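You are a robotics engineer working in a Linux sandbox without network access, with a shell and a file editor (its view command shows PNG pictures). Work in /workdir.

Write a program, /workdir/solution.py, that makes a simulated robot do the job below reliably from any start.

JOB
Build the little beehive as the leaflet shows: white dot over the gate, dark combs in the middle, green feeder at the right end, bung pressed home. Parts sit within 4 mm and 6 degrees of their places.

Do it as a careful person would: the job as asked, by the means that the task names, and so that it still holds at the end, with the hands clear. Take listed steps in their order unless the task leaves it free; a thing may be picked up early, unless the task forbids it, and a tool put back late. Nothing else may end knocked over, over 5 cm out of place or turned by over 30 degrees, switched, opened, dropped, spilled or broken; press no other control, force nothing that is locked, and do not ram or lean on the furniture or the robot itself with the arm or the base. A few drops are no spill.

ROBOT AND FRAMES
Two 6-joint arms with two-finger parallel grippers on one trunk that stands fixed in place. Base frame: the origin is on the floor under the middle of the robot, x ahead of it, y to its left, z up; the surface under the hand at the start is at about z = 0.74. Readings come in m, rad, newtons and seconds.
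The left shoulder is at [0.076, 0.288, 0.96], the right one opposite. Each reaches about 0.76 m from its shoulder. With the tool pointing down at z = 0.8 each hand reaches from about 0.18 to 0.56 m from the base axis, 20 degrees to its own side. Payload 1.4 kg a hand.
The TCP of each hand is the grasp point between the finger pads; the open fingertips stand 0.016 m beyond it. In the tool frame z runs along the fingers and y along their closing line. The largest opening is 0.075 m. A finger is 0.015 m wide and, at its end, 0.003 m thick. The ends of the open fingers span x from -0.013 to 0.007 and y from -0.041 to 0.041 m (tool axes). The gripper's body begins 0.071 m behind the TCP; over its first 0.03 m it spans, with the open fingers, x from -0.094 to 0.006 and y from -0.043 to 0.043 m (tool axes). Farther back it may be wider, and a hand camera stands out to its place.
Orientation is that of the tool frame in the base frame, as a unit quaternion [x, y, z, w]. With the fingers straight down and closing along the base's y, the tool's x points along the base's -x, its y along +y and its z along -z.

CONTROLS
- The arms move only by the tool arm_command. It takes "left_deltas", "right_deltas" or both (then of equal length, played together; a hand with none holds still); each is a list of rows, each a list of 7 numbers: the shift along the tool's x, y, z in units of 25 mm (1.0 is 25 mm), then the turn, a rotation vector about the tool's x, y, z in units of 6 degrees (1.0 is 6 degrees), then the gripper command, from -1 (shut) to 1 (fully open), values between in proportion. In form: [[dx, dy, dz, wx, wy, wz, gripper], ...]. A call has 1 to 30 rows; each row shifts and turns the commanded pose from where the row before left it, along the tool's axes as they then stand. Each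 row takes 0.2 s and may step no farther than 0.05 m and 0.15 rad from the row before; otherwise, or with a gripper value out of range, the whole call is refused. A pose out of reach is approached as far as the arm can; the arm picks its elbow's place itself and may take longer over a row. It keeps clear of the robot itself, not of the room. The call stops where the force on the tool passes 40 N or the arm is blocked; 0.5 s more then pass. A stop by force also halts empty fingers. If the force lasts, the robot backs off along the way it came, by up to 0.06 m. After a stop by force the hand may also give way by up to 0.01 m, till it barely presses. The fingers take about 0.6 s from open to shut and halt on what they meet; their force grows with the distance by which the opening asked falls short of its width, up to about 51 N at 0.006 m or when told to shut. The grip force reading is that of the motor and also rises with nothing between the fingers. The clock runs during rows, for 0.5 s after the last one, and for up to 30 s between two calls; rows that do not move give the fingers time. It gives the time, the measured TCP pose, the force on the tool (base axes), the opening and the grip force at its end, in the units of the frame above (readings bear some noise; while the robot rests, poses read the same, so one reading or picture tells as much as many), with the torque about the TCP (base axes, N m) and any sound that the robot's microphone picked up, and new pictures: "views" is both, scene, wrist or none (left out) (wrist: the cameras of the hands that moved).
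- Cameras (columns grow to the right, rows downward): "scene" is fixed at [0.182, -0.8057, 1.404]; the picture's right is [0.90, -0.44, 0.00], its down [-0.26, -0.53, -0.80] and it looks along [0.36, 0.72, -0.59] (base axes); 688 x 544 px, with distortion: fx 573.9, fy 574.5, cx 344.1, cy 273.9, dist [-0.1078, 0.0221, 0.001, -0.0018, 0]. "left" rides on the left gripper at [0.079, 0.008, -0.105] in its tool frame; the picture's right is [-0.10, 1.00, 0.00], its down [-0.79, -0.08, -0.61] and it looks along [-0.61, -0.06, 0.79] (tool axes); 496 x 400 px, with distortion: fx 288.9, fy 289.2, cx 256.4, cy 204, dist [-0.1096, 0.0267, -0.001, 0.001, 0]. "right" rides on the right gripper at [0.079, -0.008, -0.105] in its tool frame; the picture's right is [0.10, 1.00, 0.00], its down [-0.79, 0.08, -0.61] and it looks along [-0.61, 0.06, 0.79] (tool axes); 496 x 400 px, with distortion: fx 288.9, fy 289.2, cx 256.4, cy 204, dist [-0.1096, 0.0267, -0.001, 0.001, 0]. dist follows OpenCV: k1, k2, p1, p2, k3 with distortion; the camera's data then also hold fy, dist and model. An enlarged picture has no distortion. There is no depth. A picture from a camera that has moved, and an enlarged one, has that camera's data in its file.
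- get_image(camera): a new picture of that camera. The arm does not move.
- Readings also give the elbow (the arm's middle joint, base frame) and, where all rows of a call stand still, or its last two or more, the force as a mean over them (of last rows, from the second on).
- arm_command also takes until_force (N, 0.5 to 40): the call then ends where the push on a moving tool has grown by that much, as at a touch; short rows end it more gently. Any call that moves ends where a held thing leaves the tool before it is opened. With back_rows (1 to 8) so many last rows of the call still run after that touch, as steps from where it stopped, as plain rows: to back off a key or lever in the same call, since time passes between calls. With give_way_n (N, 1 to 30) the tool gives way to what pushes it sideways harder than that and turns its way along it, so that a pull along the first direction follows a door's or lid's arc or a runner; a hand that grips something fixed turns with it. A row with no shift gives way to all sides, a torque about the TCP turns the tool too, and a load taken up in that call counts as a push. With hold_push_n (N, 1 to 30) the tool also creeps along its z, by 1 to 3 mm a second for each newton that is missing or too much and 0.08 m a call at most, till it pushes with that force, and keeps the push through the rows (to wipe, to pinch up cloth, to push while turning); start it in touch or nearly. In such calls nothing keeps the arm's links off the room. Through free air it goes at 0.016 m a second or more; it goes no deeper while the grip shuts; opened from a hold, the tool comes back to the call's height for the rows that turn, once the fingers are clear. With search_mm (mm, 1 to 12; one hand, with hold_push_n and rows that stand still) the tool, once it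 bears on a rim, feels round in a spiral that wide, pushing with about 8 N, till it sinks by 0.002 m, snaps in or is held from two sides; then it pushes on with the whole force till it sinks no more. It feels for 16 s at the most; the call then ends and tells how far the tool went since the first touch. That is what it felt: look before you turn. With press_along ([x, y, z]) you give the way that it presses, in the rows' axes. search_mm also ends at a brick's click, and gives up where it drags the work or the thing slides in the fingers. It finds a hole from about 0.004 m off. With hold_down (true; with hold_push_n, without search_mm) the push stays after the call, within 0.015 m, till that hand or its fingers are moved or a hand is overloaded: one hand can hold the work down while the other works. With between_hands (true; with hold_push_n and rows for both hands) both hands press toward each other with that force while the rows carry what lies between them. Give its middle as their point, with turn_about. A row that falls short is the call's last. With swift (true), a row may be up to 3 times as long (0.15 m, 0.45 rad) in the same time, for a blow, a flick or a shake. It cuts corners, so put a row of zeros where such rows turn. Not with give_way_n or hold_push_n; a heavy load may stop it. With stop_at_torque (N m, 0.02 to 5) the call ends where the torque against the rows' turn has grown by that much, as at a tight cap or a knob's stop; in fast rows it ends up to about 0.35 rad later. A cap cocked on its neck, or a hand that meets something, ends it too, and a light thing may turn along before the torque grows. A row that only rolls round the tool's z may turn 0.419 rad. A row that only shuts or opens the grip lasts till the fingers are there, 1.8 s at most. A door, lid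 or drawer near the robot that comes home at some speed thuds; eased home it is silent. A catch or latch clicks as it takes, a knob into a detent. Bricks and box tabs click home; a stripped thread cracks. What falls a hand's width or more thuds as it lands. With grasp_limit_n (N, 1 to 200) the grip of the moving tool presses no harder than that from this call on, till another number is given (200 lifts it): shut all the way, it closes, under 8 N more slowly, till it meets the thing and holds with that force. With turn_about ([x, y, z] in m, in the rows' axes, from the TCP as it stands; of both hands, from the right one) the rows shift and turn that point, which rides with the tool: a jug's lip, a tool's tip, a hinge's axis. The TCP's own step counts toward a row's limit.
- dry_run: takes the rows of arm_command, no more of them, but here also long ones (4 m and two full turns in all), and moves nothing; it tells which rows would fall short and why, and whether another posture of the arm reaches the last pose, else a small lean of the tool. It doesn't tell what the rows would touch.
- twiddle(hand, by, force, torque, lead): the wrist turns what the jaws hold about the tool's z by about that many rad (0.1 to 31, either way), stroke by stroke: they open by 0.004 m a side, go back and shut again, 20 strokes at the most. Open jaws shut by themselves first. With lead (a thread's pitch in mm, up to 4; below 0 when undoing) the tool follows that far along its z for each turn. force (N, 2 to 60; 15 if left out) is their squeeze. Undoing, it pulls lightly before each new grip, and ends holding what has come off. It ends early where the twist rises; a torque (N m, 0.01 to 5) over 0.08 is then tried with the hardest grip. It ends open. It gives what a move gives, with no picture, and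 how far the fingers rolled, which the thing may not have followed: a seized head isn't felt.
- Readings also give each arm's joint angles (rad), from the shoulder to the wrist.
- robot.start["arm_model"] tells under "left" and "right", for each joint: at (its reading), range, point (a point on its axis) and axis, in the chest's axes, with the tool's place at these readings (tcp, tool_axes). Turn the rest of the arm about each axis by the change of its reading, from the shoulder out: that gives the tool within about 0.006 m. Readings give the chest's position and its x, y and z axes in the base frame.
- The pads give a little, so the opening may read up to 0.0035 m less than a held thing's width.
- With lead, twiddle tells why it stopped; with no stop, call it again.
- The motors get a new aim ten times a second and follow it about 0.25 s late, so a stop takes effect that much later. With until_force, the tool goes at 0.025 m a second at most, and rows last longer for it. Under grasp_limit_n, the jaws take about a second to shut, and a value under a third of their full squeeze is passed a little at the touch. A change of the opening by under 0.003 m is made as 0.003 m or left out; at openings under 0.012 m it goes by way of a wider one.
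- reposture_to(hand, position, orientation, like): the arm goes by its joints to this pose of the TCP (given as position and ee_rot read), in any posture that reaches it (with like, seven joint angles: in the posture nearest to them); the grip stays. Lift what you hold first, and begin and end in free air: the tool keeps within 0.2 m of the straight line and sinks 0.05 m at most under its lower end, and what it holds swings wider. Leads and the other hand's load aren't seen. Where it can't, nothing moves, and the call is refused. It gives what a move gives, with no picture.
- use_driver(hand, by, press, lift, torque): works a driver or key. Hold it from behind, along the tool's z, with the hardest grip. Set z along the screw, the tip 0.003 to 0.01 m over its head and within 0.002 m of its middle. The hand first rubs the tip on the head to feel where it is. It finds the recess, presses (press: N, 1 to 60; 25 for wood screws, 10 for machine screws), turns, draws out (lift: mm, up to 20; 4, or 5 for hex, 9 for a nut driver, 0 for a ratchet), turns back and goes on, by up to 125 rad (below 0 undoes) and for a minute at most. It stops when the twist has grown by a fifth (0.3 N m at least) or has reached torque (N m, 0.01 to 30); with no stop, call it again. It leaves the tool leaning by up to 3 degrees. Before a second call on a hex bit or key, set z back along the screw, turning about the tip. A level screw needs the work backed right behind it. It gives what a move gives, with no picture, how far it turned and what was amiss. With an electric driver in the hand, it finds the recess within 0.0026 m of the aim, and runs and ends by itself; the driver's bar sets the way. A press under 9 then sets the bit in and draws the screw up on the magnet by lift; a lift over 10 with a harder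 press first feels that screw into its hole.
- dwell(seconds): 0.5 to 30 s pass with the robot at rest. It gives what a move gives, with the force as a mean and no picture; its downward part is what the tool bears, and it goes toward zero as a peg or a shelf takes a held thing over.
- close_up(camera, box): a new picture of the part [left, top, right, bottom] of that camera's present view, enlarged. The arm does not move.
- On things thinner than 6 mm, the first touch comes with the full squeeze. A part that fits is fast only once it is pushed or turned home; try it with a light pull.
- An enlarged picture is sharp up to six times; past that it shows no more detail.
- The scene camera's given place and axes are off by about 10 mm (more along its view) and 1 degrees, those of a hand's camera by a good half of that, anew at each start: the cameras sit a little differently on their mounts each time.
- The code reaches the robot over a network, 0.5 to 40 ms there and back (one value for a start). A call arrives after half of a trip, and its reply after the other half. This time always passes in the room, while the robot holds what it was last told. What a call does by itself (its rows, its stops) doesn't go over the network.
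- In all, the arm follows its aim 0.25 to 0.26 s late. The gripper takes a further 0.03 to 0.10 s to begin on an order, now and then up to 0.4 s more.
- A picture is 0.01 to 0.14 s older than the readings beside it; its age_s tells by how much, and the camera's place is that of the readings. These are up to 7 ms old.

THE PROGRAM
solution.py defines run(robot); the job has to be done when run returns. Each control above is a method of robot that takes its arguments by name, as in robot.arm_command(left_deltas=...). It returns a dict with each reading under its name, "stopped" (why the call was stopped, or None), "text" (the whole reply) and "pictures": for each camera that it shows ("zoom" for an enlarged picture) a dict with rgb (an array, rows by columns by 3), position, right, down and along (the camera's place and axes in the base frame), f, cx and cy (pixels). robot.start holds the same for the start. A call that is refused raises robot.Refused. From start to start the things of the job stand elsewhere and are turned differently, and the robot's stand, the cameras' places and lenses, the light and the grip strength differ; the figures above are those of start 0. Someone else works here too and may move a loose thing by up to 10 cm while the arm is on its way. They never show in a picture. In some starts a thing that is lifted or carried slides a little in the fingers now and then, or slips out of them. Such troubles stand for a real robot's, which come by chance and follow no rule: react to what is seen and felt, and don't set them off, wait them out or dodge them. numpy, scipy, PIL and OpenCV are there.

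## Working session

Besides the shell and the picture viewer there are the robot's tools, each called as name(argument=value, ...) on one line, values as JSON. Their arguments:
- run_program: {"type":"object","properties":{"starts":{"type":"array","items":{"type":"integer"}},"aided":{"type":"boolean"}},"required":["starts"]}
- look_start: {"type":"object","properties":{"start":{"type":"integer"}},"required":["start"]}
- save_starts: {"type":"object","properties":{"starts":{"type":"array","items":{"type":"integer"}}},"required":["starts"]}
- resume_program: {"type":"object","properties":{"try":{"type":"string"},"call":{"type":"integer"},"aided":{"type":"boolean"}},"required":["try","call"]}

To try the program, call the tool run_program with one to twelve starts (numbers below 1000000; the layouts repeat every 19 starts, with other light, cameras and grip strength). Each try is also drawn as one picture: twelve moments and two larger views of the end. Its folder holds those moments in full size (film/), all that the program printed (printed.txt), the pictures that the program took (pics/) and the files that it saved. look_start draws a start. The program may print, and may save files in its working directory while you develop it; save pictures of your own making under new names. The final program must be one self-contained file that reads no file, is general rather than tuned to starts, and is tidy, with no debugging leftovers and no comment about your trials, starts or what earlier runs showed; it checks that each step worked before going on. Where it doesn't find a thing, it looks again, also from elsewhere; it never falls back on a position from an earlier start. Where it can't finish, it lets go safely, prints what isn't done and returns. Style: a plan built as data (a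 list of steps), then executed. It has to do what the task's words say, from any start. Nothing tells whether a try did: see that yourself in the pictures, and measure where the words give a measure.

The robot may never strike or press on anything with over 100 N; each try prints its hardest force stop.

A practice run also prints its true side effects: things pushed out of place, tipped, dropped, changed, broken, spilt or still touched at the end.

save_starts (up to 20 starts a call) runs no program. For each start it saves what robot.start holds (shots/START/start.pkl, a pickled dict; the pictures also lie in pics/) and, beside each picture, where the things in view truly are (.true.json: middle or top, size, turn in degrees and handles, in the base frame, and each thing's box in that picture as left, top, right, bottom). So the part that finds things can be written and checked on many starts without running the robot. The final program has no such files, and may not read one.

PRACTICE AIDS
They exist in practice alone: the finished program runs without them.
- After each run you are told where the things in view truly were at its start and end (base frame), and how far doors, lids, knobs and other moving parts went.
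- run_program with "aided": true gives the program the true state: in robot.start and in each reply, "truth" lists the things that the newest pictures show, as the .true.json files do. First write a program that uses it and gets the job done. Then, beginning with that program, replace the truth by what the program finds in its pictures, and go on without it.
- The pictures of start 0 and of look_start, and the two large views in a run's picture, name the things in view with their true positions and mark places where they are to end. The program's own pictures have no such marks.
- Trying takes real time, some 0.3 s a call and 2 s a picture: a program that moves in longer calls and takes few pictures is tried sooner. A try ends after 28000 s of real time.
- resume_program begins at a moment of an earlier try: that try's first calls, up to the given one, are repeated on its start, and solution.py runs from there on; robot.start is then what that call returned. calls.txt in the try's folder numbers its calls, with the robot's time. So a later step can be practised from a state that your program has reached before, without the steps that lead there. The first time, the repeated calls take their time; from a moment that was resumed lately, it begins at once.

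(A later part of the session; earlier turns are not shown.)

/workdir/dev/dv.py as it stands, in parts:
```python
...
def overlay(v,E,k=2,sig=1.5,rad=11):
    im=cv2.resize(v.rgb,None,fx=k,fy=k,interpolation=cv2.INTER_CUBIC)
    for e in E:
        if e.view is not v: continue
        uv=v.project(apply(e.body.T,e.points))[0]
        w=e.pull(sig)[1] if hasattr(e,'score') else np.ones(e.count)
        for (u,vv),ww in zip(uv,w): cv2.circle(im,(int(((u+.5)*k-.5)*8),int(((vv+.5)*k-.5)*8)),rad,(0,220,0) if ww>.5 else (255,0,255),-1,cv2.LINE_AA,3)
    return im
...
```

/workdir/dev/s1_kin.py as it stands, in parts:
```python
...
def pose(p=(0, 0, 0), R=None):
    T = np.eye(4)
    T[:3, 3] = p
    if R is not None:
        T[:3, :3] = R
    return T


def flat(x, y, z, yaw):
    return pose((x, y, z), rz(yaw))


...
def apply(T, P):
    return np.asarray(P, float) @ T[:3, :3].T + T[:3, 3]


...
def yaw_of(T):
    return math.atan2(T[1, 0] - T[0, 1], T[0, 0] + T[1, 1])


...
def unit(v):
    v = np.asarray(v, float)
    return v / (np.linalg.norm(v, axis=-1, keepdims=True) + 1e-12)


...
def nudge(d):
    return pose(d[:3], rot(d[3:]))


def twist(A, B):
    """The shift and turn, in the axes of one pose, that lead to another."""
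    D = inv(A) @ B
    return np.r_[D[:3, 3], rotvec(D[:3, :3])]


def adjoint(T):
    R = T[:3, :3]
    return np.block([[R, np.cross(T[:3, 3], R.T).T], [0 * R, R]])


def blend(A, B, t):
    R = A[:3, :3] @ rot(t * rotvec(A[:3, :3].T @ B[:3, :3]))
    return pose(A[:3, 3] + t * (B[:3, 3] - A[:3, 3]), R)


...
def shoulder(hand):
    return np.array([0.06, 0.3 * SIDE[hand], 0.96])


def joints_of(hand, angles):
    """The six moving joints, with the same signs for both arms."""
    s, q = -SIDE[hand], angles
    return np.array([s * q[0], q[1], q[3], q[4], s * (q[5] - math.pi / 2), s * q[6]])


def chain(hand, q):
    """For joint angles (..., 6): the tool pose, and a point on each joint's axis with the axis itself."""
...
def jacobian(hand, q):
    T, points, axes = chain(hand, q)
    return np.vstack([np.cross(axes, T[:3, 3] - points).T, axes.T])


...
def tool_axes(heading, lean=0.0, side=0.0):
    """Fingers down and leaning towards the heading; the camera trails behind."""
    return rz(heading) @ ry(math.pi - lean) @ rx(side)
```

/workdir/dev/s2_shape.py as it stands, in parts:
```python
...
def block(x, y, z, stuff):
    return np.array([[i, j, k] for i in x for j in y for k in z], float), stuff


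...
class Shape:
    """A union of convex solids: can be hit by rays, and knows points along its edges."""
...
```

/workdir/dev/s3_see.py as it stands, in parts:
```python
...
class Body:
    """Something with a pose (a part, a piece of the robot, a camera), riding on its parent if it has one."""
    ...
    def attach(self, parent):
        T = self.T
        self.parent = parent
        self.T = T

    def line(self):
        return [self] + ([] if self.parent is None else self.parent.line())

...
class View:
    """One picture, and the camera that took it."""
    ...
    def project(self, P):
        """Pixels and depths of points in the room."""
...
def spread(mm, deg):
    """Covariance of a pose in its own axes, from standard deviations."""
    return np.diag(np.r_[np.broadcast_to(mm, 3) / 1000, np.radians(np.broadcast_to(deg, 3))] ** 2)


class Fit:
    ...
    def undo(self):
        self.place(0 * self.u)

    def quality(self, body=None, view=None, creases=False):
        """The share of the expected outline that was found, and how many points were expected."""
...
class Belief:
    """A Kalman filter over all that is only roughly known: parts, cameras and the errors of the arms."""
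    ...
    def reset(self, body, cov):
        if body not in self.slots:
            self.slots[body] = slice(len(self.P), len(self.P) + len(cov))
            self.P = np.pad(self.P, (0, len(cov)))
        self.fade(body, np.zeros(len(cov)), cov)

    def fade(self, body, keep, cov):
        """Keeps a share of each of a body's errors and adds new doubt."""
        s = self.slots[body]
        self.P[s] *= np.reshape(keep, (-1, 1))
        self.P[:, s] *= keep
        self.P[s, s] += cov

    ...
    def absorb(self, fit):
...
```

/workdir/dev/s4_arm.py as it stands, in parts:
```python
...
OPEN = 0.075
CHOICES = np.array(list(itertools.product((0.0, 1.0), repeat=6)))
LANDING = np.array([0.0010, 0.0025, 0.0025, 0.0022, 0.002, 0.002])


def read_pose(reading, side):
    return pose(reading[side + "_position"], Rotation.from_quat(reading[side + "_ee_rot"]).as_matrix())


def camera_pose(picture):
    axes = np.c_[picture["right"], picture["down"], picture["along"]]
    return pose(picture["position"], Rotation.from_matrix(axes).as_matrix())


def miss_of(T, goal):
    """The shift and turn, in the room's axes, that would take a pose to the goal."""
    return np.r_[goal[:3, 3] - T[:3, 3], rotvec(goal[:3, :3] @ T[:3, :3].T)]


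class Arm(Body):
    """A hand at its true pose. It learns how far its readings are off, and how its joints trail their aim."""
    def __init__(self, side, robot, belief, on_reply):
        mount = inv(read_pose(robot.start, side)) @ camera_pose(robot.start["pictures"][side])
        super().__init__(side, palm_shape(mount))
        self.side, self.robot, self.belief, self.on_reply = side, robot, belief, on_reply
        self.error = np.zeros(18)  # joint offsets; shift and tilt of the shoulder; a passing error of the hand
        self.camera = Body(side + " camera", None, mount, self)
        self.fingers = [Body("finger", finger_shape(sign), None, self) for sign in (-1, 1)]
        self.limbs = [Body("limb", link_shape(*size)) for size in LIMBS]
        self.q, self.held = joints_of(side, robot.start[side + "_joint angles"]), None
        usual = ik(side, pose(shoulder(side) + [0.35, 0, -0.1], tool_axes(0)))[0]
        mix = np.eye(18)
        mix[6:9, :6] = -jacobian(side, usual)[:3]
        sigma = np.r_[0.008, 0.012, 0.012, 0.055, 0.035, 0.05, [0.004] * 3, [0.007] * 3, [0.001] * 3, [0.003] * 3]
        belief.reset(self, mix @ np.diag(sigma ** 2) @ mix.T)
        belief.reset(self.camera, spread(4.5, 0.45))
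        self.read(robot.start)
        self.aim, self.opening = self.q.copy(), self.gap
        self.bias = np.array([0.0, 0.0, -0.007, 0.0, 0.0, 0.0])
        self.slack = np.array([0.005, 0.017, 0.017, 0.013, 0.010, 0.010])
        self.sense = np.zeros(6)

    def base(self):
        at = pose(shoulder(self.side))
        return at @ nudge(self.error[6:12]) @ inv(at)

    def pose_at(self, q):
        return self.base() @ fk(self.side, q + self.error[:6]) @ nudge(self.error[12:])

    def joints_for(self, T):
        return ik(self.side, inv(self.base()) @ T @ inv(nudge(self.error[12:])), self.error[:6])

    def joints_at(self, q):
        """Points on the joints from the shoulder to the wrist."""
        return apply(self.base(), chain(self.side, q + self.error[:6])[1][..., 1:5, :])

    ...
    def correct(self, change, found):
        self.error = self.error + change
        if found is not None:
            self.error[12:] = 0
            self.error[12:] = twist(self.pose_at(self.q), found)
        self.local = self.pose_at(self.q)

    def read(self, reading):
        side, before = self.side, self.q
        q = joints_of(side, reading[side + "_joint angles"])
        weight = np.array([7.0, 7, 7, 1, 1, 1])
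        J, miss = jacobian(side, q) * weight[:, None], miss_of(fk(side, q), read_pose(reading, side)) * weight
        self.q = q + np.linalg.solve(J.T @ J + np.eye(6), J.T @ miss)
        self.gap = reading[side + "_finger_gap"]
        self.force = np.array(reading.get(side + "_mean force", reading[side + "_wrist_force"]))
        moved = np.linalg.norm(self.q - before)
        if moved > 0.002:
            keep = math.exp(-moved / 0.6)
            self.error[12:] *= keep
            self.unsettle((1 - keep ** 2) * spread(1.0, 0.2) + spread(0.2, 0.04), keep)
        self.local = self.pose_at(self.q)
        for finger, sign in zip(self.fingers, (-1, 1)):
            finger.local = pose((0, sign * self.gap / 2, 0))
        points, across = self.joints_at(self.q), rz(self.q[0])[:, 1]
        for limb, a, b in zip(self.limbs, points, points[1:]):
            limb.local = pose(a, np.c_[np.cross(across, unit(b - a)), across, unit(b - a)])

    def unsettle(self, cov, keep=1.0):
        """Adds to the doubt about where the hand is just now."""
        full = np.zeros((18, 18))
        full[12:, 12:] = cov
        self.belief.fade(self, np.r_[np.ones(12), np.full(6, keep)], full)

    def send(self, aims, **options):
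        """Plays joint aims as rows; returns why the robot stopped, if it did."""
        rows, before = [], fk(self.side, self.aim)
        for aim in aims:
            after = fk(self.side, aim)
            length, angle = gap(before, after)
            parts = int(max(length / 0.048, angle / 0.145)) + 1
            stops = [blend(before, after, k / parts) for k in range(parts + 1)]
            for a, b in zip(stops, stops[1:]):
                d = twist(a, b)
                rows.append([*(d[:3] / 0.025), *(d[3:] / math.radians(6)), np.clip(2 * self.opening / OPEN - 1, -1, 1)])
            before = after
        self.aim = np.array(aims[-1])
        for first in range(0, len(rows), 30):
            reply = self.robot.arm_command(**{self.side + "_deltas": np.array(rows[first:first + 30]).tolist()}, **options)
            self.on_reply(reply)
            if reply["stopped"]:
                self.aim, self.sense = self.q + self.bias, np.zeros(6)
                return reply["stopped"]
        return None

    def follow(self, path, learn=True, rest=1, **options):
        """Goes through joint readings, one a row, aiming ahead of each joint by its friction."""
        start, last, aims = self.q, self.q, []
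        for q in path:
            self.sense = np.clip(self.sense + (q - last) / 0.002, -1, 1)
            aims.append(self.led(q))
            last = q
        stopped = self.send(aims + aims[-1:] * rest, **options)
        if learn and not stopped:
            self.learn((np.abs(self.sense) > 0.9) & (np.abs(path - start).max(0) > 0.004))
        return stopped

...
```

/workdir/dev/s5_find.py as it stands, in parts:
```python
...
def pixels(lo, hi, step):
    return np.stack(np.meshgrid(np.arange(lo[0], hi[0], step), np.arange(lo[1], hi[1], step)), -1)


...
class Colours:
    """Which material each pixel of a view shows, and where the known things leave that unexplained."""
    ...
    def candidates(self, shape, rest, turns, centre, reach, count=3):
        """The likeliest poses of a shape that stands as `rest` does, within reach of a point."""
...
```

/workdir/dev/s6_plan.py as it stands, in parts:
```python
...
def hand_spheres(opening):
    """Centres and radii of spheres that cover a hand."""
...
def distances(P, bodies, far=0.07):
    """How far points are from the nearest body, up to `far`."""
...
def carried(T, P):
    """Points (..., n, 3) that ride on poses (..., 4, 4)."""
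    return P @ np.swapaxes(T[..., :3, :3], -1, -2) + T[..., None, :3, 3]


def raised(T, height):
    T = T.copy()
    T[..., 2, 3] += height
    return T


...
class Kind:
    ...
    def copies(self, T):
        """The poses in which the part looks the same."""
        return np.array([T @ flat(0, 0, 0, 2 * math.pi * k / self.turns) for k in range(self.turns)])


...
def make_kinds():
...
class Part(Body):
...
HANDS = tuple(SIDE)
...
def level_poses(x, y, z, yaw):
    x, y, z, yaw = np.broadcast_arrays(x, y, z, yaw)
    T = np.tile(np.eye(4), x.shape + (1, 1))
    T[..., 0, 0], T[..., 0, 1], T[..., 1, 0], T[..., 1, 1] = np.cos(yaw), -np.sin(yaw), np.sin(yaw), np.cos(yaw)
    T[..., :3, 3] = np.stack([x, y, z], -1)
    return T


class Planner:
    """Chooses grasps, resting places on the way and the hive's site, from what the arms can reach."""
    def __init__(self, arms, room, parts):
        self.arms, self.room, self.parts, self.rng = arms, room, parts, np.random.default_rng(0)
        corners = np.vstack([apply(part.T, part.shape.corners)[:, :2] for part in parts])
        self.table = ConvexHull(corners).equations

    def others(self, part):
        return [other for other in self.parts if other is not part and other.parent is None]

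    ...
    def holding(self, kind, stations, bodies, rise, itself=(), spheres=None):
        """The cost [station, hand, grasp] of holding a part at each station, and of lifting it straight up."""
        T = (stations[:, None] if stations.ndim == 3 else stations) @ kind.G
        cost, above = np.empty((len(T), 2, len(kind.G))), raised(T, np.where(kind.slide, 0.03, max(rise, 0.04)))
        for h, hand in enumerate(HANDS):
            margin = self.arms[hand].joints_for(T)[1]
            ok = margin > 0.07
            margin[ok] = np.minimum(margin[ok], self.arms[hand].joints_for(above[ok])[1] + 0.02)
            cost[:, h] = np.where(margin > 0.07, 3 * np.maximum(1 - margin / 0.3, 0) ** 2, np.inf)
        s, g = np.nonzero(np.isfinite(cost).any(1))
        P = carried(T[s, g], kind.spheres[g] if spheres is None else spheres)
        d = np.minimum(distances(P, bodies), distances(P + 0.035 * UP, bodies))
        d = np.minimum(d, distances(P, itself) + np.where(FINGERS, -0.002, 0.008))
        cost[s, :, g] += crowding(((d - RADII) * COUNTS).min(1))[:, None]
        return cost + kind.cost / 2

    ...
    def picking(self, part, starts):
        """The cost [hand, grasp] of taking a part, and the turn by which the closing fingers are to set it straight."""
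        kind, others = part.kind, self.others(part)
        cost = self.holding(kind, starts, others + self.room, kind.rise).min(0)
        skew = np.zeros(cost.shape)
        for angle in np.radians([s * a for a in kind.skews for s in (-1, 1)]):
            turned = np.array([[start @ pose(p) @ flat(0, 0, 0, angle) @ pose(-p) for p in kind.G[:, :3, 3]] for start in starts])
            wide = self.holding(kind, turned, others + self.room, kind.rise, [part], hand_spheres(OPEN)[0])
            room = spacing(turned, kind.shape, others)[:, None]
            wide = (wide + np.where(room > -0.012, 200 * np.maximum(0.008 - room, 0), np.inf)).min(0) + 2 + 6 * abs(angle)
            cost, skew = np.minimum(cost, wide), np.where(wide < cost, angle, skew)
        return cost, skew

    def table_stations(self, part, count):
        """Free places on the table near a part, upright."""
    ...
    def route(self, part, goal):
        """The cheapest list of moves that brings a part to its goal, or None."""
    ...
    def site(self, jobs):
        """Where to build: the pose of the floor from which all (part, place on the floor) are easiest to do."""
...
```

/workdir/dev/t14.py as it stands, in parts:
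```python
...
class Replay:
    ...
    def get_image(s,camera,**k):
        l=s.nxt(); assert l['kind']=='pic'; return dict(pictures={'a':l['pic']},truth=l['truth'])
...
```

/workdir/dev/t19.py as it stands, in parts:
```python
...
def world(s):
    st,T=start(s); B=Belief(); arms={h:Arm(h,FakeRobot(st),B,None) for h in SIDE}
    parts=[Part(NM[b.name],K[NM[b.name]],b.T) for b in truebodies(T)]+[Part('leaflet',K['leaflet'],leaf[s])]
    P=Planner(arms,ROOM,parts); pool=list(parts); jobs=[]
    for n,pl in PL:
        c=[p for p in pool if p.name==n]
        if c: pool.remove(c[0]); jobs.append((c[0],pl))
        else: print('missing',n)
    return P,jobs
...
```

View /tmp/s.png

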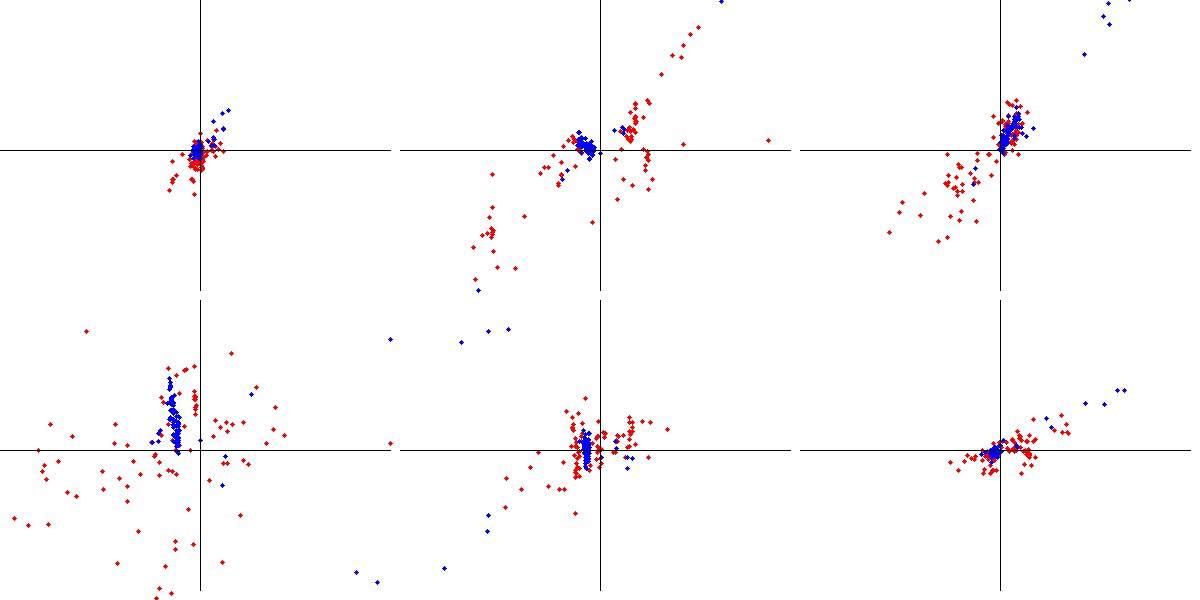

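```bash
cd /workdir/dev; python3 - <<'E'
s=open('s4_arm.py').read()
s=s.replace('''LANDING = ''','''STIFFNESS = np.array([80.0, 80, 80, 10, 10, 10])
FLEX = 0.16  # how far the links give under a load, as a share of what the motors give
LANDING = ''')
s=s.replace('''        self.q, self.held = joints_of(side, robot.start[side + "_joint angles"]), None
''','''        self.q, self.held = joints_of(side, robot.start[side + "_joint angles"]), None
        self.load, self.push, self.flex = 0.0, np.zeros(3), np.zeros(6)
''')
s=s.replace('''        return self.base() @ fk(self.side, q + self.error[:6]) @ nudge(self.error[12:])''','''        return self.base() @ fk(self.side, q + self.error[:6] + self.flex) @ nudge(self.error[12:])''')
s=s.replace("inv(nudge(self.error[12:])), self.error[:6])","inv(nudge(self.error[12:])), self.error[:6] + self.flex)")
s=s.replace('''        self.local = self.pose_at(self.q)
        for finger''','''        self.flex = -FLEX * self.effort(self.q)
        self.local = self.pose_at(self.q)
        for finger''')
s=s.replace('''        self.force = np.array(reading.get(side + "_mean force", reading[side + "_wrist_force"]))
''','''        self.force = np.array(reading.get(side + "_mean force", reading[side + "_wrist_force"]))  #dev
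''')
s=s.replace('''    def unsettle(self''','''    def effort(self, q):
        """How far the aim must lead each joint to bear the load and to push as wanted."""
        T, points, axes = chain(self.side, q + self.error[:6])
        middle = T[:3, 3] if self.held is None else apply(T @ self.held.local, self.held.shape.centre)
        return np.cross(axes, middle - points) @ (self.load * UP + self.push) / STIFFNESS

    def bodies(self):
        return [self] + self.fingers + self.limbs

    def unsettle(self''')
s=s.replace('''        """Plays joint aims as rows; returns why the robot stopped, if it did."""''','''        """Plays joint aims as rows."""''')
s=s.replace('''                self.aim, self.sense = self.q + self.bias, np.zeros(6)
                return reply["stopped"]
        return None
''','''                self.aim, self.sense = self.q.copy(), np.zeros(6)
                raise Mishap(reply["stopped"])
''')
a=s.index("    def follow(")
s=s[:a]+'''    def follow(self, path, learn=True):
        """Goes through joint readings, one a row, aiming ahead of each joint by its friction."""
        start, last, aims = self.q, self.q, []
        for q in path:
            self.sense = np.clip(self.sense + (q - last) / 0.002, -1, 1)
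            aims.append(self.led(q))
            last = q
        self.send(aims + aims[-1:])
        if learn:
            self.learn((np.abs(self.sense) > 0.9) & (np.abs(path - start).max(0) > 0.004))

    def glide(self, goal, step=0.012, learn=True):
        """Goes straight to a pose."""
        length, angle = gap(self.T, goal)
        n = int(max(length, angle / 3) / step) + 2
        q, margin = self.joints_for(np.array([blend(self.T, goal, (k + 1) / n) for k in range(n)]))
        if margin.min() < -0.06:
            raise Mishap("out of reach")
        self.follow(q, learn)

    def led(self, q):
        return np.clip(q + self.bias + self.sense * self.slack + self.effort(q), LOW + 0.012, HIGH - 0.012)

    def learn(self, moved):
        surprise = np.clip(self.aim - self.led(self.q), -0.03, 0.03) * moved
        self.bias = np.clip(self.bias + 0.45 * surprise, -0.06, 0.06)
        self.slack = np.clip(self.slack + 0.35 * surprise * self.sense, 0.003, 0.035)

    def settle(self, goal, within, offset=np.eye(4), tries=8):
        """Brings a pose that rides on the hand to the goal, moving no more joints than is worth it."""
        within = np.r_[np.array(within[:3]) / 1000, np.radians(within[3:])]
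        axes = np.kron(np.eye(2), rz(-yaw_of(goal)) if goal[2, 2] > 0.9 else rz(-self.q[0] + self.q[5])) / within[:, None]
        for left in range(tries, -1, -1):
            T = self.T @ offset
            miss = axes @ miss_of(T, goal)
            if np.abs(miss).max() < 1 or not left:
                return np.abs(miss).max()
            J = jacobian(self.side, self.q + self.error[:6])
            J[:3] += np.cross(J[3:].T, T[:3, 3] - self.T[:3, 3]).T
            A = (axes @ J) * CHOICES[:, None]
            steps = np.linalg.solve(A.transpose(0, 2, 1) @ A + 100 * np.eye(6), (miss @ A)[..., None])
            cost = ((miss - (A @ steps)[..., 0]) ** 2).sum(1) + ((A * LANDING) ** 2).sum((1, 2)) + 0.02 * CHOICES.sum(1)
            best = 1 + cost[1:].argmin()
            step, moving = np.clip(steps[best, :, 0], -0.1, 0.1), CHOICES[best] > 0
            self.sense = np.where(moving, np.sign(step), self.sense)
            aim = np.where(moving, self.led(self.q + step), self.aim)
            self.send([(aim + self.aim) / 2, aim, aim])
            self.learn(moving)

    def ease_to(self, aim, **options):
        n = int(np.abs(aim - self.aim).max() / 0.025) + 2
        self.send([self.aim + (aim - self.aim) * (k + 1) / n for k in range(n)] + [aim], **options)

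    def press(self, force, q):
        """Pushes on what the hand bears on, starting from these joint readings."""
        before = self.effort(q)
        self.push = np.array(force, float)
        self.sense = np.clip((self.effort(q) - before) / 0.004 + self.sense, -1, 1)
        self.ease_to(self.led(q))

    def relax(self):
        """Stays where it is, without pushing or bearing anything."""
        self.load, self.push, self.sense = 0.0, np.zeros(3), np.zeros(6)
        self.ease_to(self.led(self.q))

    def grip(self, opening):
        self.opening = opening
        self.send([self.aim] * 3)
'''
s=s.replace('''def read_pose(''','''class Mishap(Exception):
    """Something did not go as expected; the step is looked at anew."""


def read_pose(''',1)
open('s4_arm.py','w').write(s)

s=open('s6_plan.py').read()
s=s.replace('''        return [other for other in self.parts if other is not part and other.parent is None]''','''        """The parts that stay behind when this one is taken."""
        return [other for other in self.parts if part not in other.line() and not isinstance(other.line()[-1], Arm)]''')
s=s.replace('''        corners = np.vstack([apply(part.T, part.shape.corners)[:, :2] for part in parts])
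        self.table = ConvexHull(corners).equations
''','''        self.table, self.shunned = None, {}

    def map_table(self):
        self.table = ConvexHull(np.vstack([apply(part.T, part.shape.corners)[:, :2] for part in self.parts])).equations
''')
s=s.replace('''        return cost, skew

''','''        return cost + self.shunned.get(part, 0.0), skew

    def shun(self, part, hand, g):
        """Makes a grasp that failed, and those much like it, less attractive."""
        G = part.kind.G
        alike = np.exp(-((G - G[g]) ** 2).sum((1, 2)) / 0.05 - ((G - G[g])[:, :3, 3] ** 2).sum(1) / 0.02 ** 2)
        self.shunned[part] = self.shunned.get(part, 0.0) + 2.5 * np.outer(np.array(HANDS) == hand, alike)

''')
s+='''
    def figure(self, arm, q):
        """Centres and radii of spheres that cover an arm at joint readings (..., 6)."""
        centres, radii = hand_spheres(arm.gap if arm.held else max(arm.gap, arm.opening))
        elbow, wrist = np.moveaxis(arm.joints_at(q)[..., 1:3, :], -2, 0)
        forearm = np.stack([elbow + t * (wrist - elbow) for t in (0, 0.25, 0.5, 0.75, 1)], -2)
        return np.concatenate([carried(arm.pose_at(q), centres), forearm], -2), np.r_[radii, np.full(5, 0.055)]

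    def parking(self, arm, eye):
        """Joint readings at which an arm is out of the way, and hides little of the table from the scene camera."""
        side = SIDE[arm.side]
        T = np.array([pose(shoulder(arm.side) + [r * math.cos(a), r * math.sin(a), z], tool_axes(a + roll, lean))
                      for a in side * np.radians([15, 35, 55, 75, 95]) for r in (0.22, 0.28) for z in (0.0, 0.05)
                      for lean in (0.1, 0.4) for roll in (-1.2, 0, 1.2)])
        q, margin = arm.joints_for(T)
        P, radii = self.figure(arm, q)
        rays = unit(np.pad(pixels((0.3, -0.45), (0.9, 0.6), 0.04).reshape(-1, 2), ((0, 0), (0, 1))) + TABLE_Z * UP - eye)
        aside = ((P - eye) ** 2).sum(-1)[..., None] - ((P - eye) @ rays.T) ** 2
        hidden = (aside < (radii[:, None] + 0.01) ** 2).any(1).mean(1)
        clear = (distances(P, self.room) - radii).min(1)
        return q[(hidden + 0.012 * np.abs(q[:, [0, 5]]).sum(1) + (margin < 0.15) + (clear < 0.02)).argmin()]

    def path(self, arm, goal, slide=False):
        """Joint readings, one a row, that lead to the goal's clear of everything, keeping a held part level."""
        held, start = arm.held, arm.q
        bodies = self.others(held) + self.room + self.arms[OTHER[arm.side]].bodies()
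        other = self.arms[OTHER[arm.side]].held
        bodies += [] if other in (None, held) else [other]
        ends = arm.pose_at(np.array([start, goal]))
        ups = held.local[:3, 2] if held else None
        t = np.linspace(0, 4, 33)
        hats = np.maximum(1 - np.abs(t[:, None] - np.arange(5)), 0)

        def trace(knots):
            """Knots (..., 3, 6) hold the progress, a shift, a turn and a lean, on top of the straight way in joints."""
            u = hats[:, 1:4] @ knots[..., :1] + hats[:, 4:]
            bump = hats[:, 1:4] @ knots[..., 1:]
            T = arm.pose_at(start + u * (goal - start))
            if held:
                want = unit((1 - u) * (ends[0, :3, :3] @ ups) + u * (ends[1, :3, :3] @ ups))
                turn = Rotation.from_rotvec(np.cross(T[..., :3, :3] @ ups, want).reshape(-1, 3))
                T[..., :3, :3] = turn.as_matrix().reshape(T[..., :3, :3].shape) @ T[..., :3, :3]
            else:
                T[..., :3, :3] = T[..., :3, :3] @ Rotation.from_rotvec(bump.reshape(-1, 5)[:, 4:] * [0, 1, 0]).as_matrix().reshape(T[..., :3, :3].shape)
            T[..., :3, :3] = level_poses(0, 0, 0, bump[..., 3])[..., :3, :3] @ T[..., :3, :3]
            T[..., :3, 3] += bump[..., :3]
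            if slide:
                T[..., 2, 3] = ends[0, 2, 3] + u[..., 0] * (ends[1, 2, 3] - ends[0, 2, 3])
            q, margin = arm.joints_for(T)
            P, radii = self.figure(arm, q)
            clear = (distances(P, bodies if not slide else bodies[:]) - radii).min(-1)
            if held:
                skin = carried(T @ held.local, held.kind.skin)
                clear = np.minimum(clear, distances(skin, [b for b in bodies if not (slide and b is self.room[0])]).min(-1))
            steps = np.linalg.norm(np.diff(T[..., :3, 3], axis=-2), axis=-1) + 0.12 * np.abs(np.diff(q, axis=-2)).max(-1)
            gone = np.pad(np.cumsum(steps, -1), [(0, 0)] * (steps.ndim - 1) + [(1, 0)])
            slope = 0.0 if slide else 0.2
            need = np.minimum(clear[..., :1] + slope * gone, clear[..., -1:] + slope * (gone[..., -1:] - gone))
            need = np.minimum(need - 0.003, 0.003 if slide else 0.016)
            reach = np.minimum(0.05, np.minimum(margin[..., :1], margin[..., -1:]) - 0.01)
            wrong = np.maximum(need - clear, 0) + 0.2 * np.maximum(reach - margin, 0) + np.maximum(steps.max(-1) - 0.09, 0)[..., None]
            near = (np.maximum(1 - clear[..., 1:] / 0.035, 0) ** 2 * steps).sum(-1)
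            return gone[..., -1] + 4 * near + 60 * wrong.sum(-1), wrong.max(-1), q, gone, clear

        best = np.zeros((3, 6))
        best[:, 0] = (0.25, 0.5, 0.75)
        cost, wrong, q, gone, clear = trace(best)
        sigma = np.array([0.15, 0.05, 0.05, 0.05, 0.2, 0.2]) * (0.4 if slide else 1.0)
        for attempt in range(14):
            if wrong <= 0 and (cost < 1.35 * gone[-1] or attempt >= 4):
                break
            scale = self.rng.uniform(0.1, 1.0 if attempt % 4 < 2 else 0.4, (40, 1, 1))
            knots = best + sigma * scale * (self.rng.normal(size=(40, 3, 6)) + self.rng.normal(size=(40, 1, 6)))
            if attempt == 0:
                knots[:20, :, 0] = (0.02, 0.5, 0.98)
                knots[:20, :, 3] = np.linspace(0.02, 0.17, 20)[:, None]
                knots[:20:2, :, [1, 2, 4, 5]] = 0
            knots[..., 0] = np.clip(knots[..., 0], 0, 1)
            tried = trace(knots)
            k = tried[0].argmin()
            if tried[0][k] < cost:
                best, (cost, wrong, q, gone, clear) = knots[k], (each[k] for each in tried)
        if wrong > 0.004:
            raise Mishap("no free way")
        pace = np.minimum(np.clip(0.9 * clear, 0.014, 0.045), 0.012 + 0.35 * np.minimum(gone, gone[-1] - gone))
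        rows = np.r_[0, np.cumsum(np.diff(gone) / pace[1:] + 1e-9)]
        at = np.linspace(0, rows[-1], int(rows[-1]) + 3)[1:]
        return np.stack([np.interp(at, rows, each) for each in q.T], -1)
'''
s=s.replace("distances(P, bodies if not slide else bodies[:])","distances(P, bodies)")
open('s6_plan.py','w').write(s)
E
cat > s7_cell.py <<'E'
from s6_plan import *  #dev

# ---------------------------------------------------------------- the job


class Step:
    """Put a part of this name on the one named `on`, at this place (mm). It is aimed from `mouth` above that."""

    def __init__(self, name, on=None, place=(0, 0, 0), mouth=8, force=2.5, within=(0.8, 0.8)):
        self.name, self.on, self.place = name, on, pose(np.array(place) / 1000)
        self.mouth, self.force, self.within = mouth / 1000, force, within
        self.part = None


def slot(name, k):
    return Step(name, "box", (34 * (k - 3.5), 0, 12), mouth=19, within=(1.5, 0.6))


def leaflet_steps():
    return [Step("floor"),
            Step("gate", "floor", (0, -68, 16), mouth=26, within=(0.7, 1.2)),
            Step("box", "floor", (0, 18, 16), mouth=25, within=(1.2, 1.0)),
            slot("comb", 3), slot("comb", 4),
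            slot("foundation", 1), slot("foundation", 2), slot("foundation", 5),
            slot("feeder", 6),
            Step("crown board", "box", (0, 0, 110), mouth=7, force=1.0),
            Step("bung", "crown board", (0, 0, 10), mouth=19, force=14),
            Step("roof", "box", (0, 0, 94), mouth=32)]


LOOSE = (3, 3, 5, 2.5, 2.5, 2.5)
FLAT = spread((1, 1, 0.3), (0.05, 0.05, 1))


class Cell:
    """The robot with all that it knows of the table."""

    def __init__(self, robot):
        self.robot, self.belief, self.kinds, self.parts = robot, Belief(), make_kinds(), []
        self.arms = {hand: Arm(hand, robot, self.belief, self.on_reply) for hand in HANDS}
        self.scene = Body("scene", None, camera_pose(robot.start["pictures"]["scene"]))
        self.belief.reset(self.scene, spread((10, 10, 18), 1.2))
        self.overview = View(robot.start["pictures"]["scene"], self.scene)
        table = [block((250, 1150), (-650, 800), (600, 1000 * TABLE_Z), TABLE)]
        stand = [block((-100, 170), (-420, 420), (800, 925), BLACK), block((-90, 0), (-45, 45), (900, 1700), BLACK),
                 block((-300, 1200), (-800, -635), (0, 1150), ANY)]
        self.room = [Body("table", Shape(table, 0.5), np.eye(4)), Body("stand", Shape(stand, 0.5), np.eye(4))]
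        self.planner = Planner(self.arms, self.room, self.parts)
        self.parks = {hand: self.planner.parking(arm, self.scene.T[:3, 3]) for hand, arm in self.arms.items()}
        for hand, arm in self.arms.items():
            view = View(robot.start["pictures"][hand], arm.camera)
            self.belief.absorb(self.belief.fit([view], arm.fingers, arm.fingers + [arm]))

    def on_reply(self, reply):
        for arm in self.arms.values():
            arm.read(reply)

    def note(self, *words):  #dev
        pass  #dev

    def part(self, name):
        return next(part for part in self.parts if part.name == name)

    def add(self, name, T, cov, parent=None):
        part = Part(name, self.kinds[name], T)
        part.attach(parent)
        self.parts.append(part)
        self.belief.reset(part, cov)
        return part

    def doubt(self, part, cov):
        self.belief.fade(part, np.ones(6), cov)

    def robot_bodies(self):
        return [body for arm in self.arms.values() for body in arm.bodies()]

    # ------------------------------------------------------------ looking

    def picture(self, camera, box=None):
        reply = self.robot.get_image(camera=camera) if box is None else self.robot.close_up(camera=camera, box=box)
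        return next(iter(reply["pictures"].values()))

    def hand_view(self, arm):
        return View(self.picture(arm.side), arm.camera)

    def scene_view(self, around):
        """The scene camera's picture, enlarged round these points."""
        uv, size = self.overview.project(around)[0], self.overview.size
        half = size / 2 * np.clip(((np.ptp(uv, axis=0) + 16) / size).max(), 0.17, 1.0)
        middle = np.clip((uv.min(0) + uv.max(0)) / 2, half, size - half)
        return View(self.picture("scene", [int(k) for k in np.r_[middle - half, middle + half]]), self.scene)

    def fit(self, views, shown=None, span=56):
        """Corrects what is known by these views; returns the parts that they show not to be where they should."""
        shown, missing = list(self.parts if shown is None else shown), []
        while True:
            fit = self.belief.fit(views, shown, self.parts + self.room[:1] + self.robot_bodies(), span)
            self.last = fit
            rated = {part: fit.quality(part) for part in shown}
            bad = [part for part, (share, count) in rated.items() if count >= 14 and share < 0.36]
            self.note("fit", fit, views, rated, bad)  #dev
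            if not bad:
                self.belief.absorb(fit)
                return missing
            fit.undo()
            missing += bad
            shown = [part for part in shown if part not in bad]

    def look(self, arm, *focus):
        """Looks with a hand and, enlarged round the parts in focus, with the scene camera."""
        views = [self.hand_view(arm)]
        if focus:
            views.append(self.scene_view(np.vstack([apply(part.T, part.shape.corners) for part in focus])))
        if arm.held:
            self.doubt(arm.held, self.in_hand(arm, 0.7, 0.7))
        missing = self.fit(views)
        lost = [part for part in focus if part in missing]
        if lost:
            for part in lost:
                self.doubt(part, self.in_hand(arm, 8, 9) if part is arm.held else spread((9, 9, 6), (4, 4, 6)))
            if any(part in lost for part in self.fit(views, [part for part in self.parts if part in lost or part not in missing])):
                raise Mishap(f"the {lost[0].name} is not where it was")

    @staticmethod
    def in_hand(arm, mm, deg):
        """The doubt about a held part's pose that comes from its shifting and turning between the fingers."""
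        A = adjoint(inv(arm.held.local))
        return A @ spread(mm, deg) @ A.T

    # ------------------------------------------------------------ moving

    def travel(self, arm, T, slide=False):
        q, margin = arm.joints_for(T)
        if margin < -0.02:
            raise Mishap("out of reach")
        arm.follow(self.planner.path(arm, np.clip(q, LOW + 0.02, HIGH - 0.02), slide), learn=not slide)
        self.check_grip(arm)

    def park(self, arm):
        if np.abs(arm.q - self.parks[arm.side]).max() > 0.15:
            arm.follow(self.planner.path(arm, self.parks[arm.side]))

    def check_grip(self, arm):
        if arm.held and arm.gap < 0.003:
            raise Mishap(f"the {arm.held.name} slipped out")

    def close_on(self, arm, part, g, G):
        """Goes down over a grasp and shuts the fingers."""
        arm.settle(raised(part.T @ G, 0.04), LOOSE, tries=3)
        arm.glide(part.T @ G)
        miss = arm.settle(part.T @ G, (2.5, 1.5, 1.8, 2, 2, 2), tries=5)
        self.note("at grasp", miss_of(arm.T, part.T @ G))  #dev
        if miss > 3:
            raise Mishap(f"the fingers did not get to the {part.name}")
        arm.grip(0.0)
        self.note("gap", arm.gap)  #dev
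        if arm.gap < part.kind.width[g] - 0.005:
            raise Mishap(f"the fingers missed the {part.name}")

    def hold(self, arm, part):
        part.attach(arm)
        arm.held, arm.free_bias = part, arm.bias
        self.belief.reset(part, self.in_hand(arm, 2.5, 2.5))
        arm.unsettle(spread(1.5, 0.4))

    def take(self, part, hand, g, skew):
        arm, kind = self.arms[hand], part.kind
        self.park(self.arms[OTHER[hand]])
        pivot = pose(kind.G[g, :3, 3])
        G = pivot @ flat(0, 0, 0, skew) @ inv(pivot) @ kind.G[g]
        arm.opening = OPEN if skew else kind.opening[g]
        self.travel(arm, raised(part.T @ G, 0.04))
        self.look(arm, part)
        self.close_on(arm, part, g, G)
        support = part.parent
        self.hold(arm, part)
        if skew:
            part.local = inv(kind.G[g])
            self.doubt(part, self.in_hand(arm, 5, 1) + spread(0, (0, 0, 12)))
            arm.relax()
            self.look(arm, part)
        if support is not None:
            self.doubt(support.line()[-1], FLAT)
        self.sliding = kind.slide[g]
        if not self.sliding:
            arm.load = kind.weight
            arm.glide(raised(arm.T, kind.rise))
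            self.check_grip(arm)
            self.look(arm, part)
        self.arm = arm

    def let_go(self, arm, opening, support=None):
        part = arm.held
        arm.bias = arm.free_bias
        arm.relax()
        arm.grip(opening)
        part.attach(support)
        arm.held = None
        self.belief.reset(part, spread(3, 2))
        arm.unsettle(spread(1.5, 0.4))

    def back_off(self, arm):
        """Draws the open fingers up, as far as the arm reaches."""
        for height in (0.045, 0.03, 0.02):
            if arm.joints_for(raised(arm.T, height))[1] > 0:
                return arm.glide(raised(arm.T, height), learn=False)

    def pass_over(self, part, station, hand, g):
        giver, arm, kind = self.arm, self.arms[hand], part.kind
        self.travel(giver, station @ inv(part.local))
        giver.settle(station, (6, 6, 6, 2, 2, 3), part.local, tries=3)
        self.look(giver, part)
        arm.opening = kind.opening[g]
        self.travel(arm, raised(part.T @ kind.G[g], 0.04))
        self.look(arm, part)
        self.close_on(arm, part, g, kind.G[g])
        giver.bias, giver.held = giver.free_bias, None
        self.hold(arm, part)
        giver.relax()
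        arm.load = kind.weight
        arm.press((0, 0, 0), arm.q)
        giver.grip(kind.opening[g] + 0.01)
        self.back_off(giver)
        self.park(giver)
        self.check_grip(arm)
        self.look(arm, part)
        self.arm = arm

    def set_down(self, part, station):
        """Puts the held part on the table."""
        arm = self.arm
        if self.sliding:
            self.travel(arm, raised(station @ inv(part.local), 0.002), slide=True)
            arm.settle(station, (5, 5, 9, 5, 5, 2), part.local, tries=3)
        else:
            self.travel(arm, raised(station, 0.025) @ inv(part.local))
            self.look(arm, part)
            arm.settle(raised(station, 0.02), (4, 4, 6, 1.5, 1.5, 2), part.local, tries=4)
            arm.glide(raised(station, -0.004) @ inv(part.local), 0.006, learn=False)
        self.let_go(arm, arm.gap + 0.02)
        part.T = flat(*part.T[:2, 3], TABLE_Z, yaw_of(part.T))
        self.belief.reset(part, 16 * FLAT)
        self.back_off(arm)
        self.look(arm, part)

    def seat(self, part, step, support, place):
        """Brings the held part over its place, aims it, and presses it in."""
        arm = self.arm
        fine = step.within + (2.5, 0.8, 0.8, 0.7)
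        self.travel(arm, raised(support.T @ place, part.kind.rise + 0.006) @ inv(part.local))
        if part.kind.rise > step.mouth + 0.02:
            self.look(arm, part, support)
            arm.settle(raised(support.T @ place, part.kind.rise + 0.006), (2, 1.5, 4, 1, 1, 1), part.local, tries=5)
            arm.glide(raised(support.T @ place, step.mouth + 0.004) @ inv(part.local))
        for attempt in range(4):
            for _ in range(3):
                self.look(arm, part, support)
                before = arm.q
                arm.settle(raised(support.T @ place, step.mouth), fine, part.local)
                self.note("mouth", twist(support.T @ place, part.T), self.belief.doubt(part, support))  #dev
                if np.abs(arm.q - before).max() < 0.012:
                    break
            goal = support.T @ place @ inv(part.local)
            q = arm.joints_for(goal)[0]
            arm.glide(goal, 0.005, learn=False)
            self.note("down", twist(support.T @ place, part.T))  #dev
            for aside in ((0, 0), (0, 1), (0, -1), (1, 0), (-1, 0)):
                arm.press(support.T[:3, :3] @ [2.0 * aside[0], 2.0 * aside[1], -step.force], q)
                self.check_grip(arm)
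                self.note("pressed", aside, twist(support.T @ place, part.T))  #dev
                if (part.T - support.T @ place)[2, 3] < 0.003:
                    break
            arm.unsettle(spread(2.5, 0.6))
            self.doubt(support.line()[-1], FLAT)
            self.look(arm, part, support)
            miss = twist(support.T @ place, part.T)
            self.note("seated?", miss)  #dev
            if miss[2] < 0.003 and np.abs(miss[:2]).max() < 0.003:
                break
            arm.push = np.zeros(3)
            arm.glide(raised(arm.T, step.mouth + 0.003 - miss[2]), 0.006, learn=False)
        self.let_go(arm, arm.gap + 0.008, support)
        self.back_off(arm)
        self.look(arm, part, support)
        self.note("left", twist(support.T @ place, part.T))  #dev

    # ------------------------------------------------------------ the steps

    def goal(self, step):
        return self.site if step.on is None else self.part(step.on).T @ step.place

    def done(self, step):
        if step.part is None:
            return False
        misses = np.array([twist(goal, step.part.T) for goal in step.part.kind.copies(self.goal(step))])
        mm, deg = (15, 6) if step.on is None else (3.2, 4) if step.part.kind.turns < 3 else (3.2, 12)
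        return ((np.abs(misses[:, :3]).max(1) < mm / 1000) & (np.abs(misses[:, 3:]).max(1) < math.radians(deg))).any()

    def advance(self, step):
        """Plans a part's way to its place, and carries it out up to where the part is next put down."""
        part = step.part
        moves = self.planner.route(part, self.goal(step))
        self.note("route", part, moves)  #dev
        if moves is None:
            raise Mishap(f"the {part.name} is out of reach")
        for move in moves:
            if move[0] == "take":
                self.take(part, *move[1:])
            elif move[0] == "pass":
                self.pass_over(part, *move[1:])
            elif move is moves[-1] and step.on is not None:
                support = self.part(step.on)
                places = part.kind.copies(step.place)
                return self.seat(part, step, support, min(places, key=lambda place: gap(support.T @ place, move[1])[1]))
            else:
                return self.set_down(part, move[1])

    def survey(self):
        for hand, arm in self.arms.items():
            for azimuth in SIDE[hand] * np.radians([10, -20, -45]):
                at = shoulder(hand) + [0.38 * math.cos(azimuth), 0.38 * math.sin(azimuth), 0.03]
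                self.travel(arm, pose(at, tool_axes(1.3 * azimuth, math.radians(20))))
                self.look(arm)
            self.park(arm)

    def choose_site(self, steps):
        pool, places, jobs = list(self.parts), {None: np.eye(4)}, []
        for step in steps:
            step.part = next(part for part in pool if part.name == step.name)
            pool.remove(step.part)
            places[step.name] = places[step.on] @ step.place
            jobs.append((step.part, places[step.name]))
        self.site = self.planner.site(jobs)
E
cat > lab.py <<'E'
# development harness
from s7_cell import *
from dv import overlay, wire
import pickle, time, traceback
np.set_printoptions(precision=1,suppress=True,linewidth=200)
MM=np.array([1e3,1e3,1e3,57.3,57.3,57.3])
NM={'hive floor':'floor','hive box':'box','crown board':'crown board','hive roof':'roof','cork bung':'bung','entrance gate':'gate','gate block':'gate block','frame rack':'rack','foundation frame':'foundation','comb frame':'comb','frame feeder':'feeder','leaflet':'leaflet'}
def fm(T): return f'({T[0,3]*1000:.0f},{T[1,3]*1000:.0f},{T[2,3]*1000:.0f},{math.degrees(yaw_of(T)):.0f})'
def show(part,r):
    if r is None: return 'NONE'
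    k=part.kind; o=''
    def gr(h,g): return f"{h[0]}{math.degrees(math.acos(-k.G[g][2,2])):.0f}{'s' if k.slide[g] else ''}{np.round(k.G[g][:2,3]*1e3).astype(int)}"
    for m in r:
        if m[0]=='take': o+=gr(m[1],m[2])+(f'~{math.degrees(m[3]):.0f}' if m[3] else '')
        if m[0]=='put': o+='>'+fm(m[1])
        if m[0]=='pass': o+='='+fm(m[1])+gr(m[2],m[3])
    return o
class Tap:
    """records all calls"""
    def __init__(s,robot): s.r=robot; s.start=robot.start; s.Refused=robot.Refused; s.log=[]; s.n=0; s.truth={}; s.time=0; s.spent=0
    def __getattr__(s,name):
        def f(**k):
            t=time.time(); r=getattr(s.r,name)(**k); s.n+=1; s.time=r.get('time_s',s.time); s.spent+=time.time()-t
            s.log.append((name,k,{a:b for a,b in r.items() if a!='text'}))
            if r.get('truth'): s.truth=r['truth']
            return r
        return f
class Lab(Cell):
    def __init__(s,robot):
        s.f=open('log.txt','w'); s.n=0; s.t0=time.time(); s.tap=Tap(robot); super().__init__(s.tap)
    def say(s,*a): print(f'[{s.tap.n} {s.tap.time:.0f}s {time.time()-s.t0:.0f}]',*a,file=s.f,flush=True)
    def note(s,tag,*w):
        if tag=='fit':
            F,views,rated,bad=w
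            for v in views: cv2.imwrite(f'o{s.n:03d}.jpg',overlay(v,F.edges)[...,::-1]); s.n+=1
            moved=[f'{b.name[:4]}{twist(st,b.local)*MM}' for b,st in zip(F.free,F.start) if gap(st,b.local)[0]>.002 or gap(st,b.local)[1]>.025]
            s.say(f'  o{s.n-len(views)}',' '.join(f'{p.name[:3]}:{q:.1f}/{n}' for p,(q,n) in rated.items() if n>=10),*moved,'BAD' if bad else '',*[p.name for p in bad])
        elif tag=='route': s.say('ROUTE',w[0].name,fm(w[0].T),show(*w),f'{s.planner.last:.1f}')
        else: s.say(tag,*[x*MM if isinstance(x,np.ndarray) and x.shape==(6,) else x for x in w])
    def from_truth(s):
        for arm in s.arms.values(): s.park(arm)
        v=View(s.picture('scene'),s.scene); T=s.tap.truth
        for t in sorted(T,key=lambda t:t['name'] not in('frame rack','gate block')):
            if t['name'] in NM:
                n=NM[t['name']]; s.add(n,flat(*t['centre'][:2],t['foot_top_z'][0],math.radians(t['yaw'])),FLAT,s.part('rack') if n in('comb','foundation','feeder') else s.part('gate block') if n=='gate' else None)
        if not any(p.name=='leaflet' for p in s.parts):
            c=Colours(v,s.robot_bodies()).candidates(s.kinds['leaflet'].shape,pose((0,0,.74)),1,np.array([.85,.05]),(.25,.4)); s.add('leaflet',c[0][1],FLAT*400)
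        s.say([p.name for p in s.parts]); s.fit([v]); s.planner.map_table()
    def save(s):
        s.say('robot calls took',round(s.tap.spent)); pickle.dump((s.tap.start,s.tap.log),open('log.pkl','wb'))
E
cat > ../solution.py <<'E'
import sys; sys.path.insert(0,'/workdir/dev')
from lab import *
def run(robot):
    c=Lab(robot)
    try:
        c.from_truth(); c.survey(); steps=leaflet_steps(); c.choose_site(steps); c.say('site',fm(c.site))
        for step in steps:
            for k in range(4):
                if c.done(step): break
                c.advance(step)
            c.say('STEP',step.name,c.done(step),[(t['centre'],t['yaw'],t['tilt'],t['foot_top_z']) for t in c.tap.truth if NM.get(t['name'])==step.name])
    except Exception: c.say(traceback.format_exc())
    finally: c.save()
E
cat > t22.py <<'E'
# kinematic dry run of the planner with paths
from t19 import *
import lab
from s7_cell import *
class R:
    Refused=Exception
    def __init__(s,st): s.start=st
st,T=start(int(sys.argv[1])); c=Cell(R(st)); print(c.parks)
for h,a in c.arms.items():
    t=time.time(); p=c.planner.path(a,c.parks[h]); print(len(p),time.time()-t,a.pose_at(p[-1])[:3,3])
E
sed -i 's/P=Planner(arms,ROOM,parts); pool/P=Planner(arms,ROOM,parts); P.map_table(); pool/' t19.py; python3 t22.py 6; python3 t22.py 11
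```

```text
kinds 1.0863370895385742 {'floor': 124, 'gate': 42, 'box': 180, 'comb': 70, 'foundation': 70, 'feeder': 70, 'crown board': 108, 'bung': 126, 'roof': 88}
{'left': array([ 0.3, -0.1,  2. ,  1.2,  0. ,  0. ]), 'right': array([-1.8, -0.3,  2.1,  1.2, -0.4, -1.3])}
27 0.17746376991271973 [0.3 0.4 1. ]
59 0.17744731903076172 [ 0.  -0.5  1. ]
kinds 1.1285738945007324 {'floor': 124, 'gate': 42, 'box': 180, 'comb': 70, 'foundation': 70, 'feeder': 70, 'crown board': 108, 'bung': 126, 'roof': 88}
{'left': array([ 0.3, -0.1,  2. ,  1.2,  0. ,  0. ]), 'right': array([-1.7,  0.1,  1.8,  1.2, -0. ,  0. ])}
33 0.19838786125183105 [0.3 0.4 1. ]
58 0.19440197944641113 [ 0.  -0.6  1. ]
```

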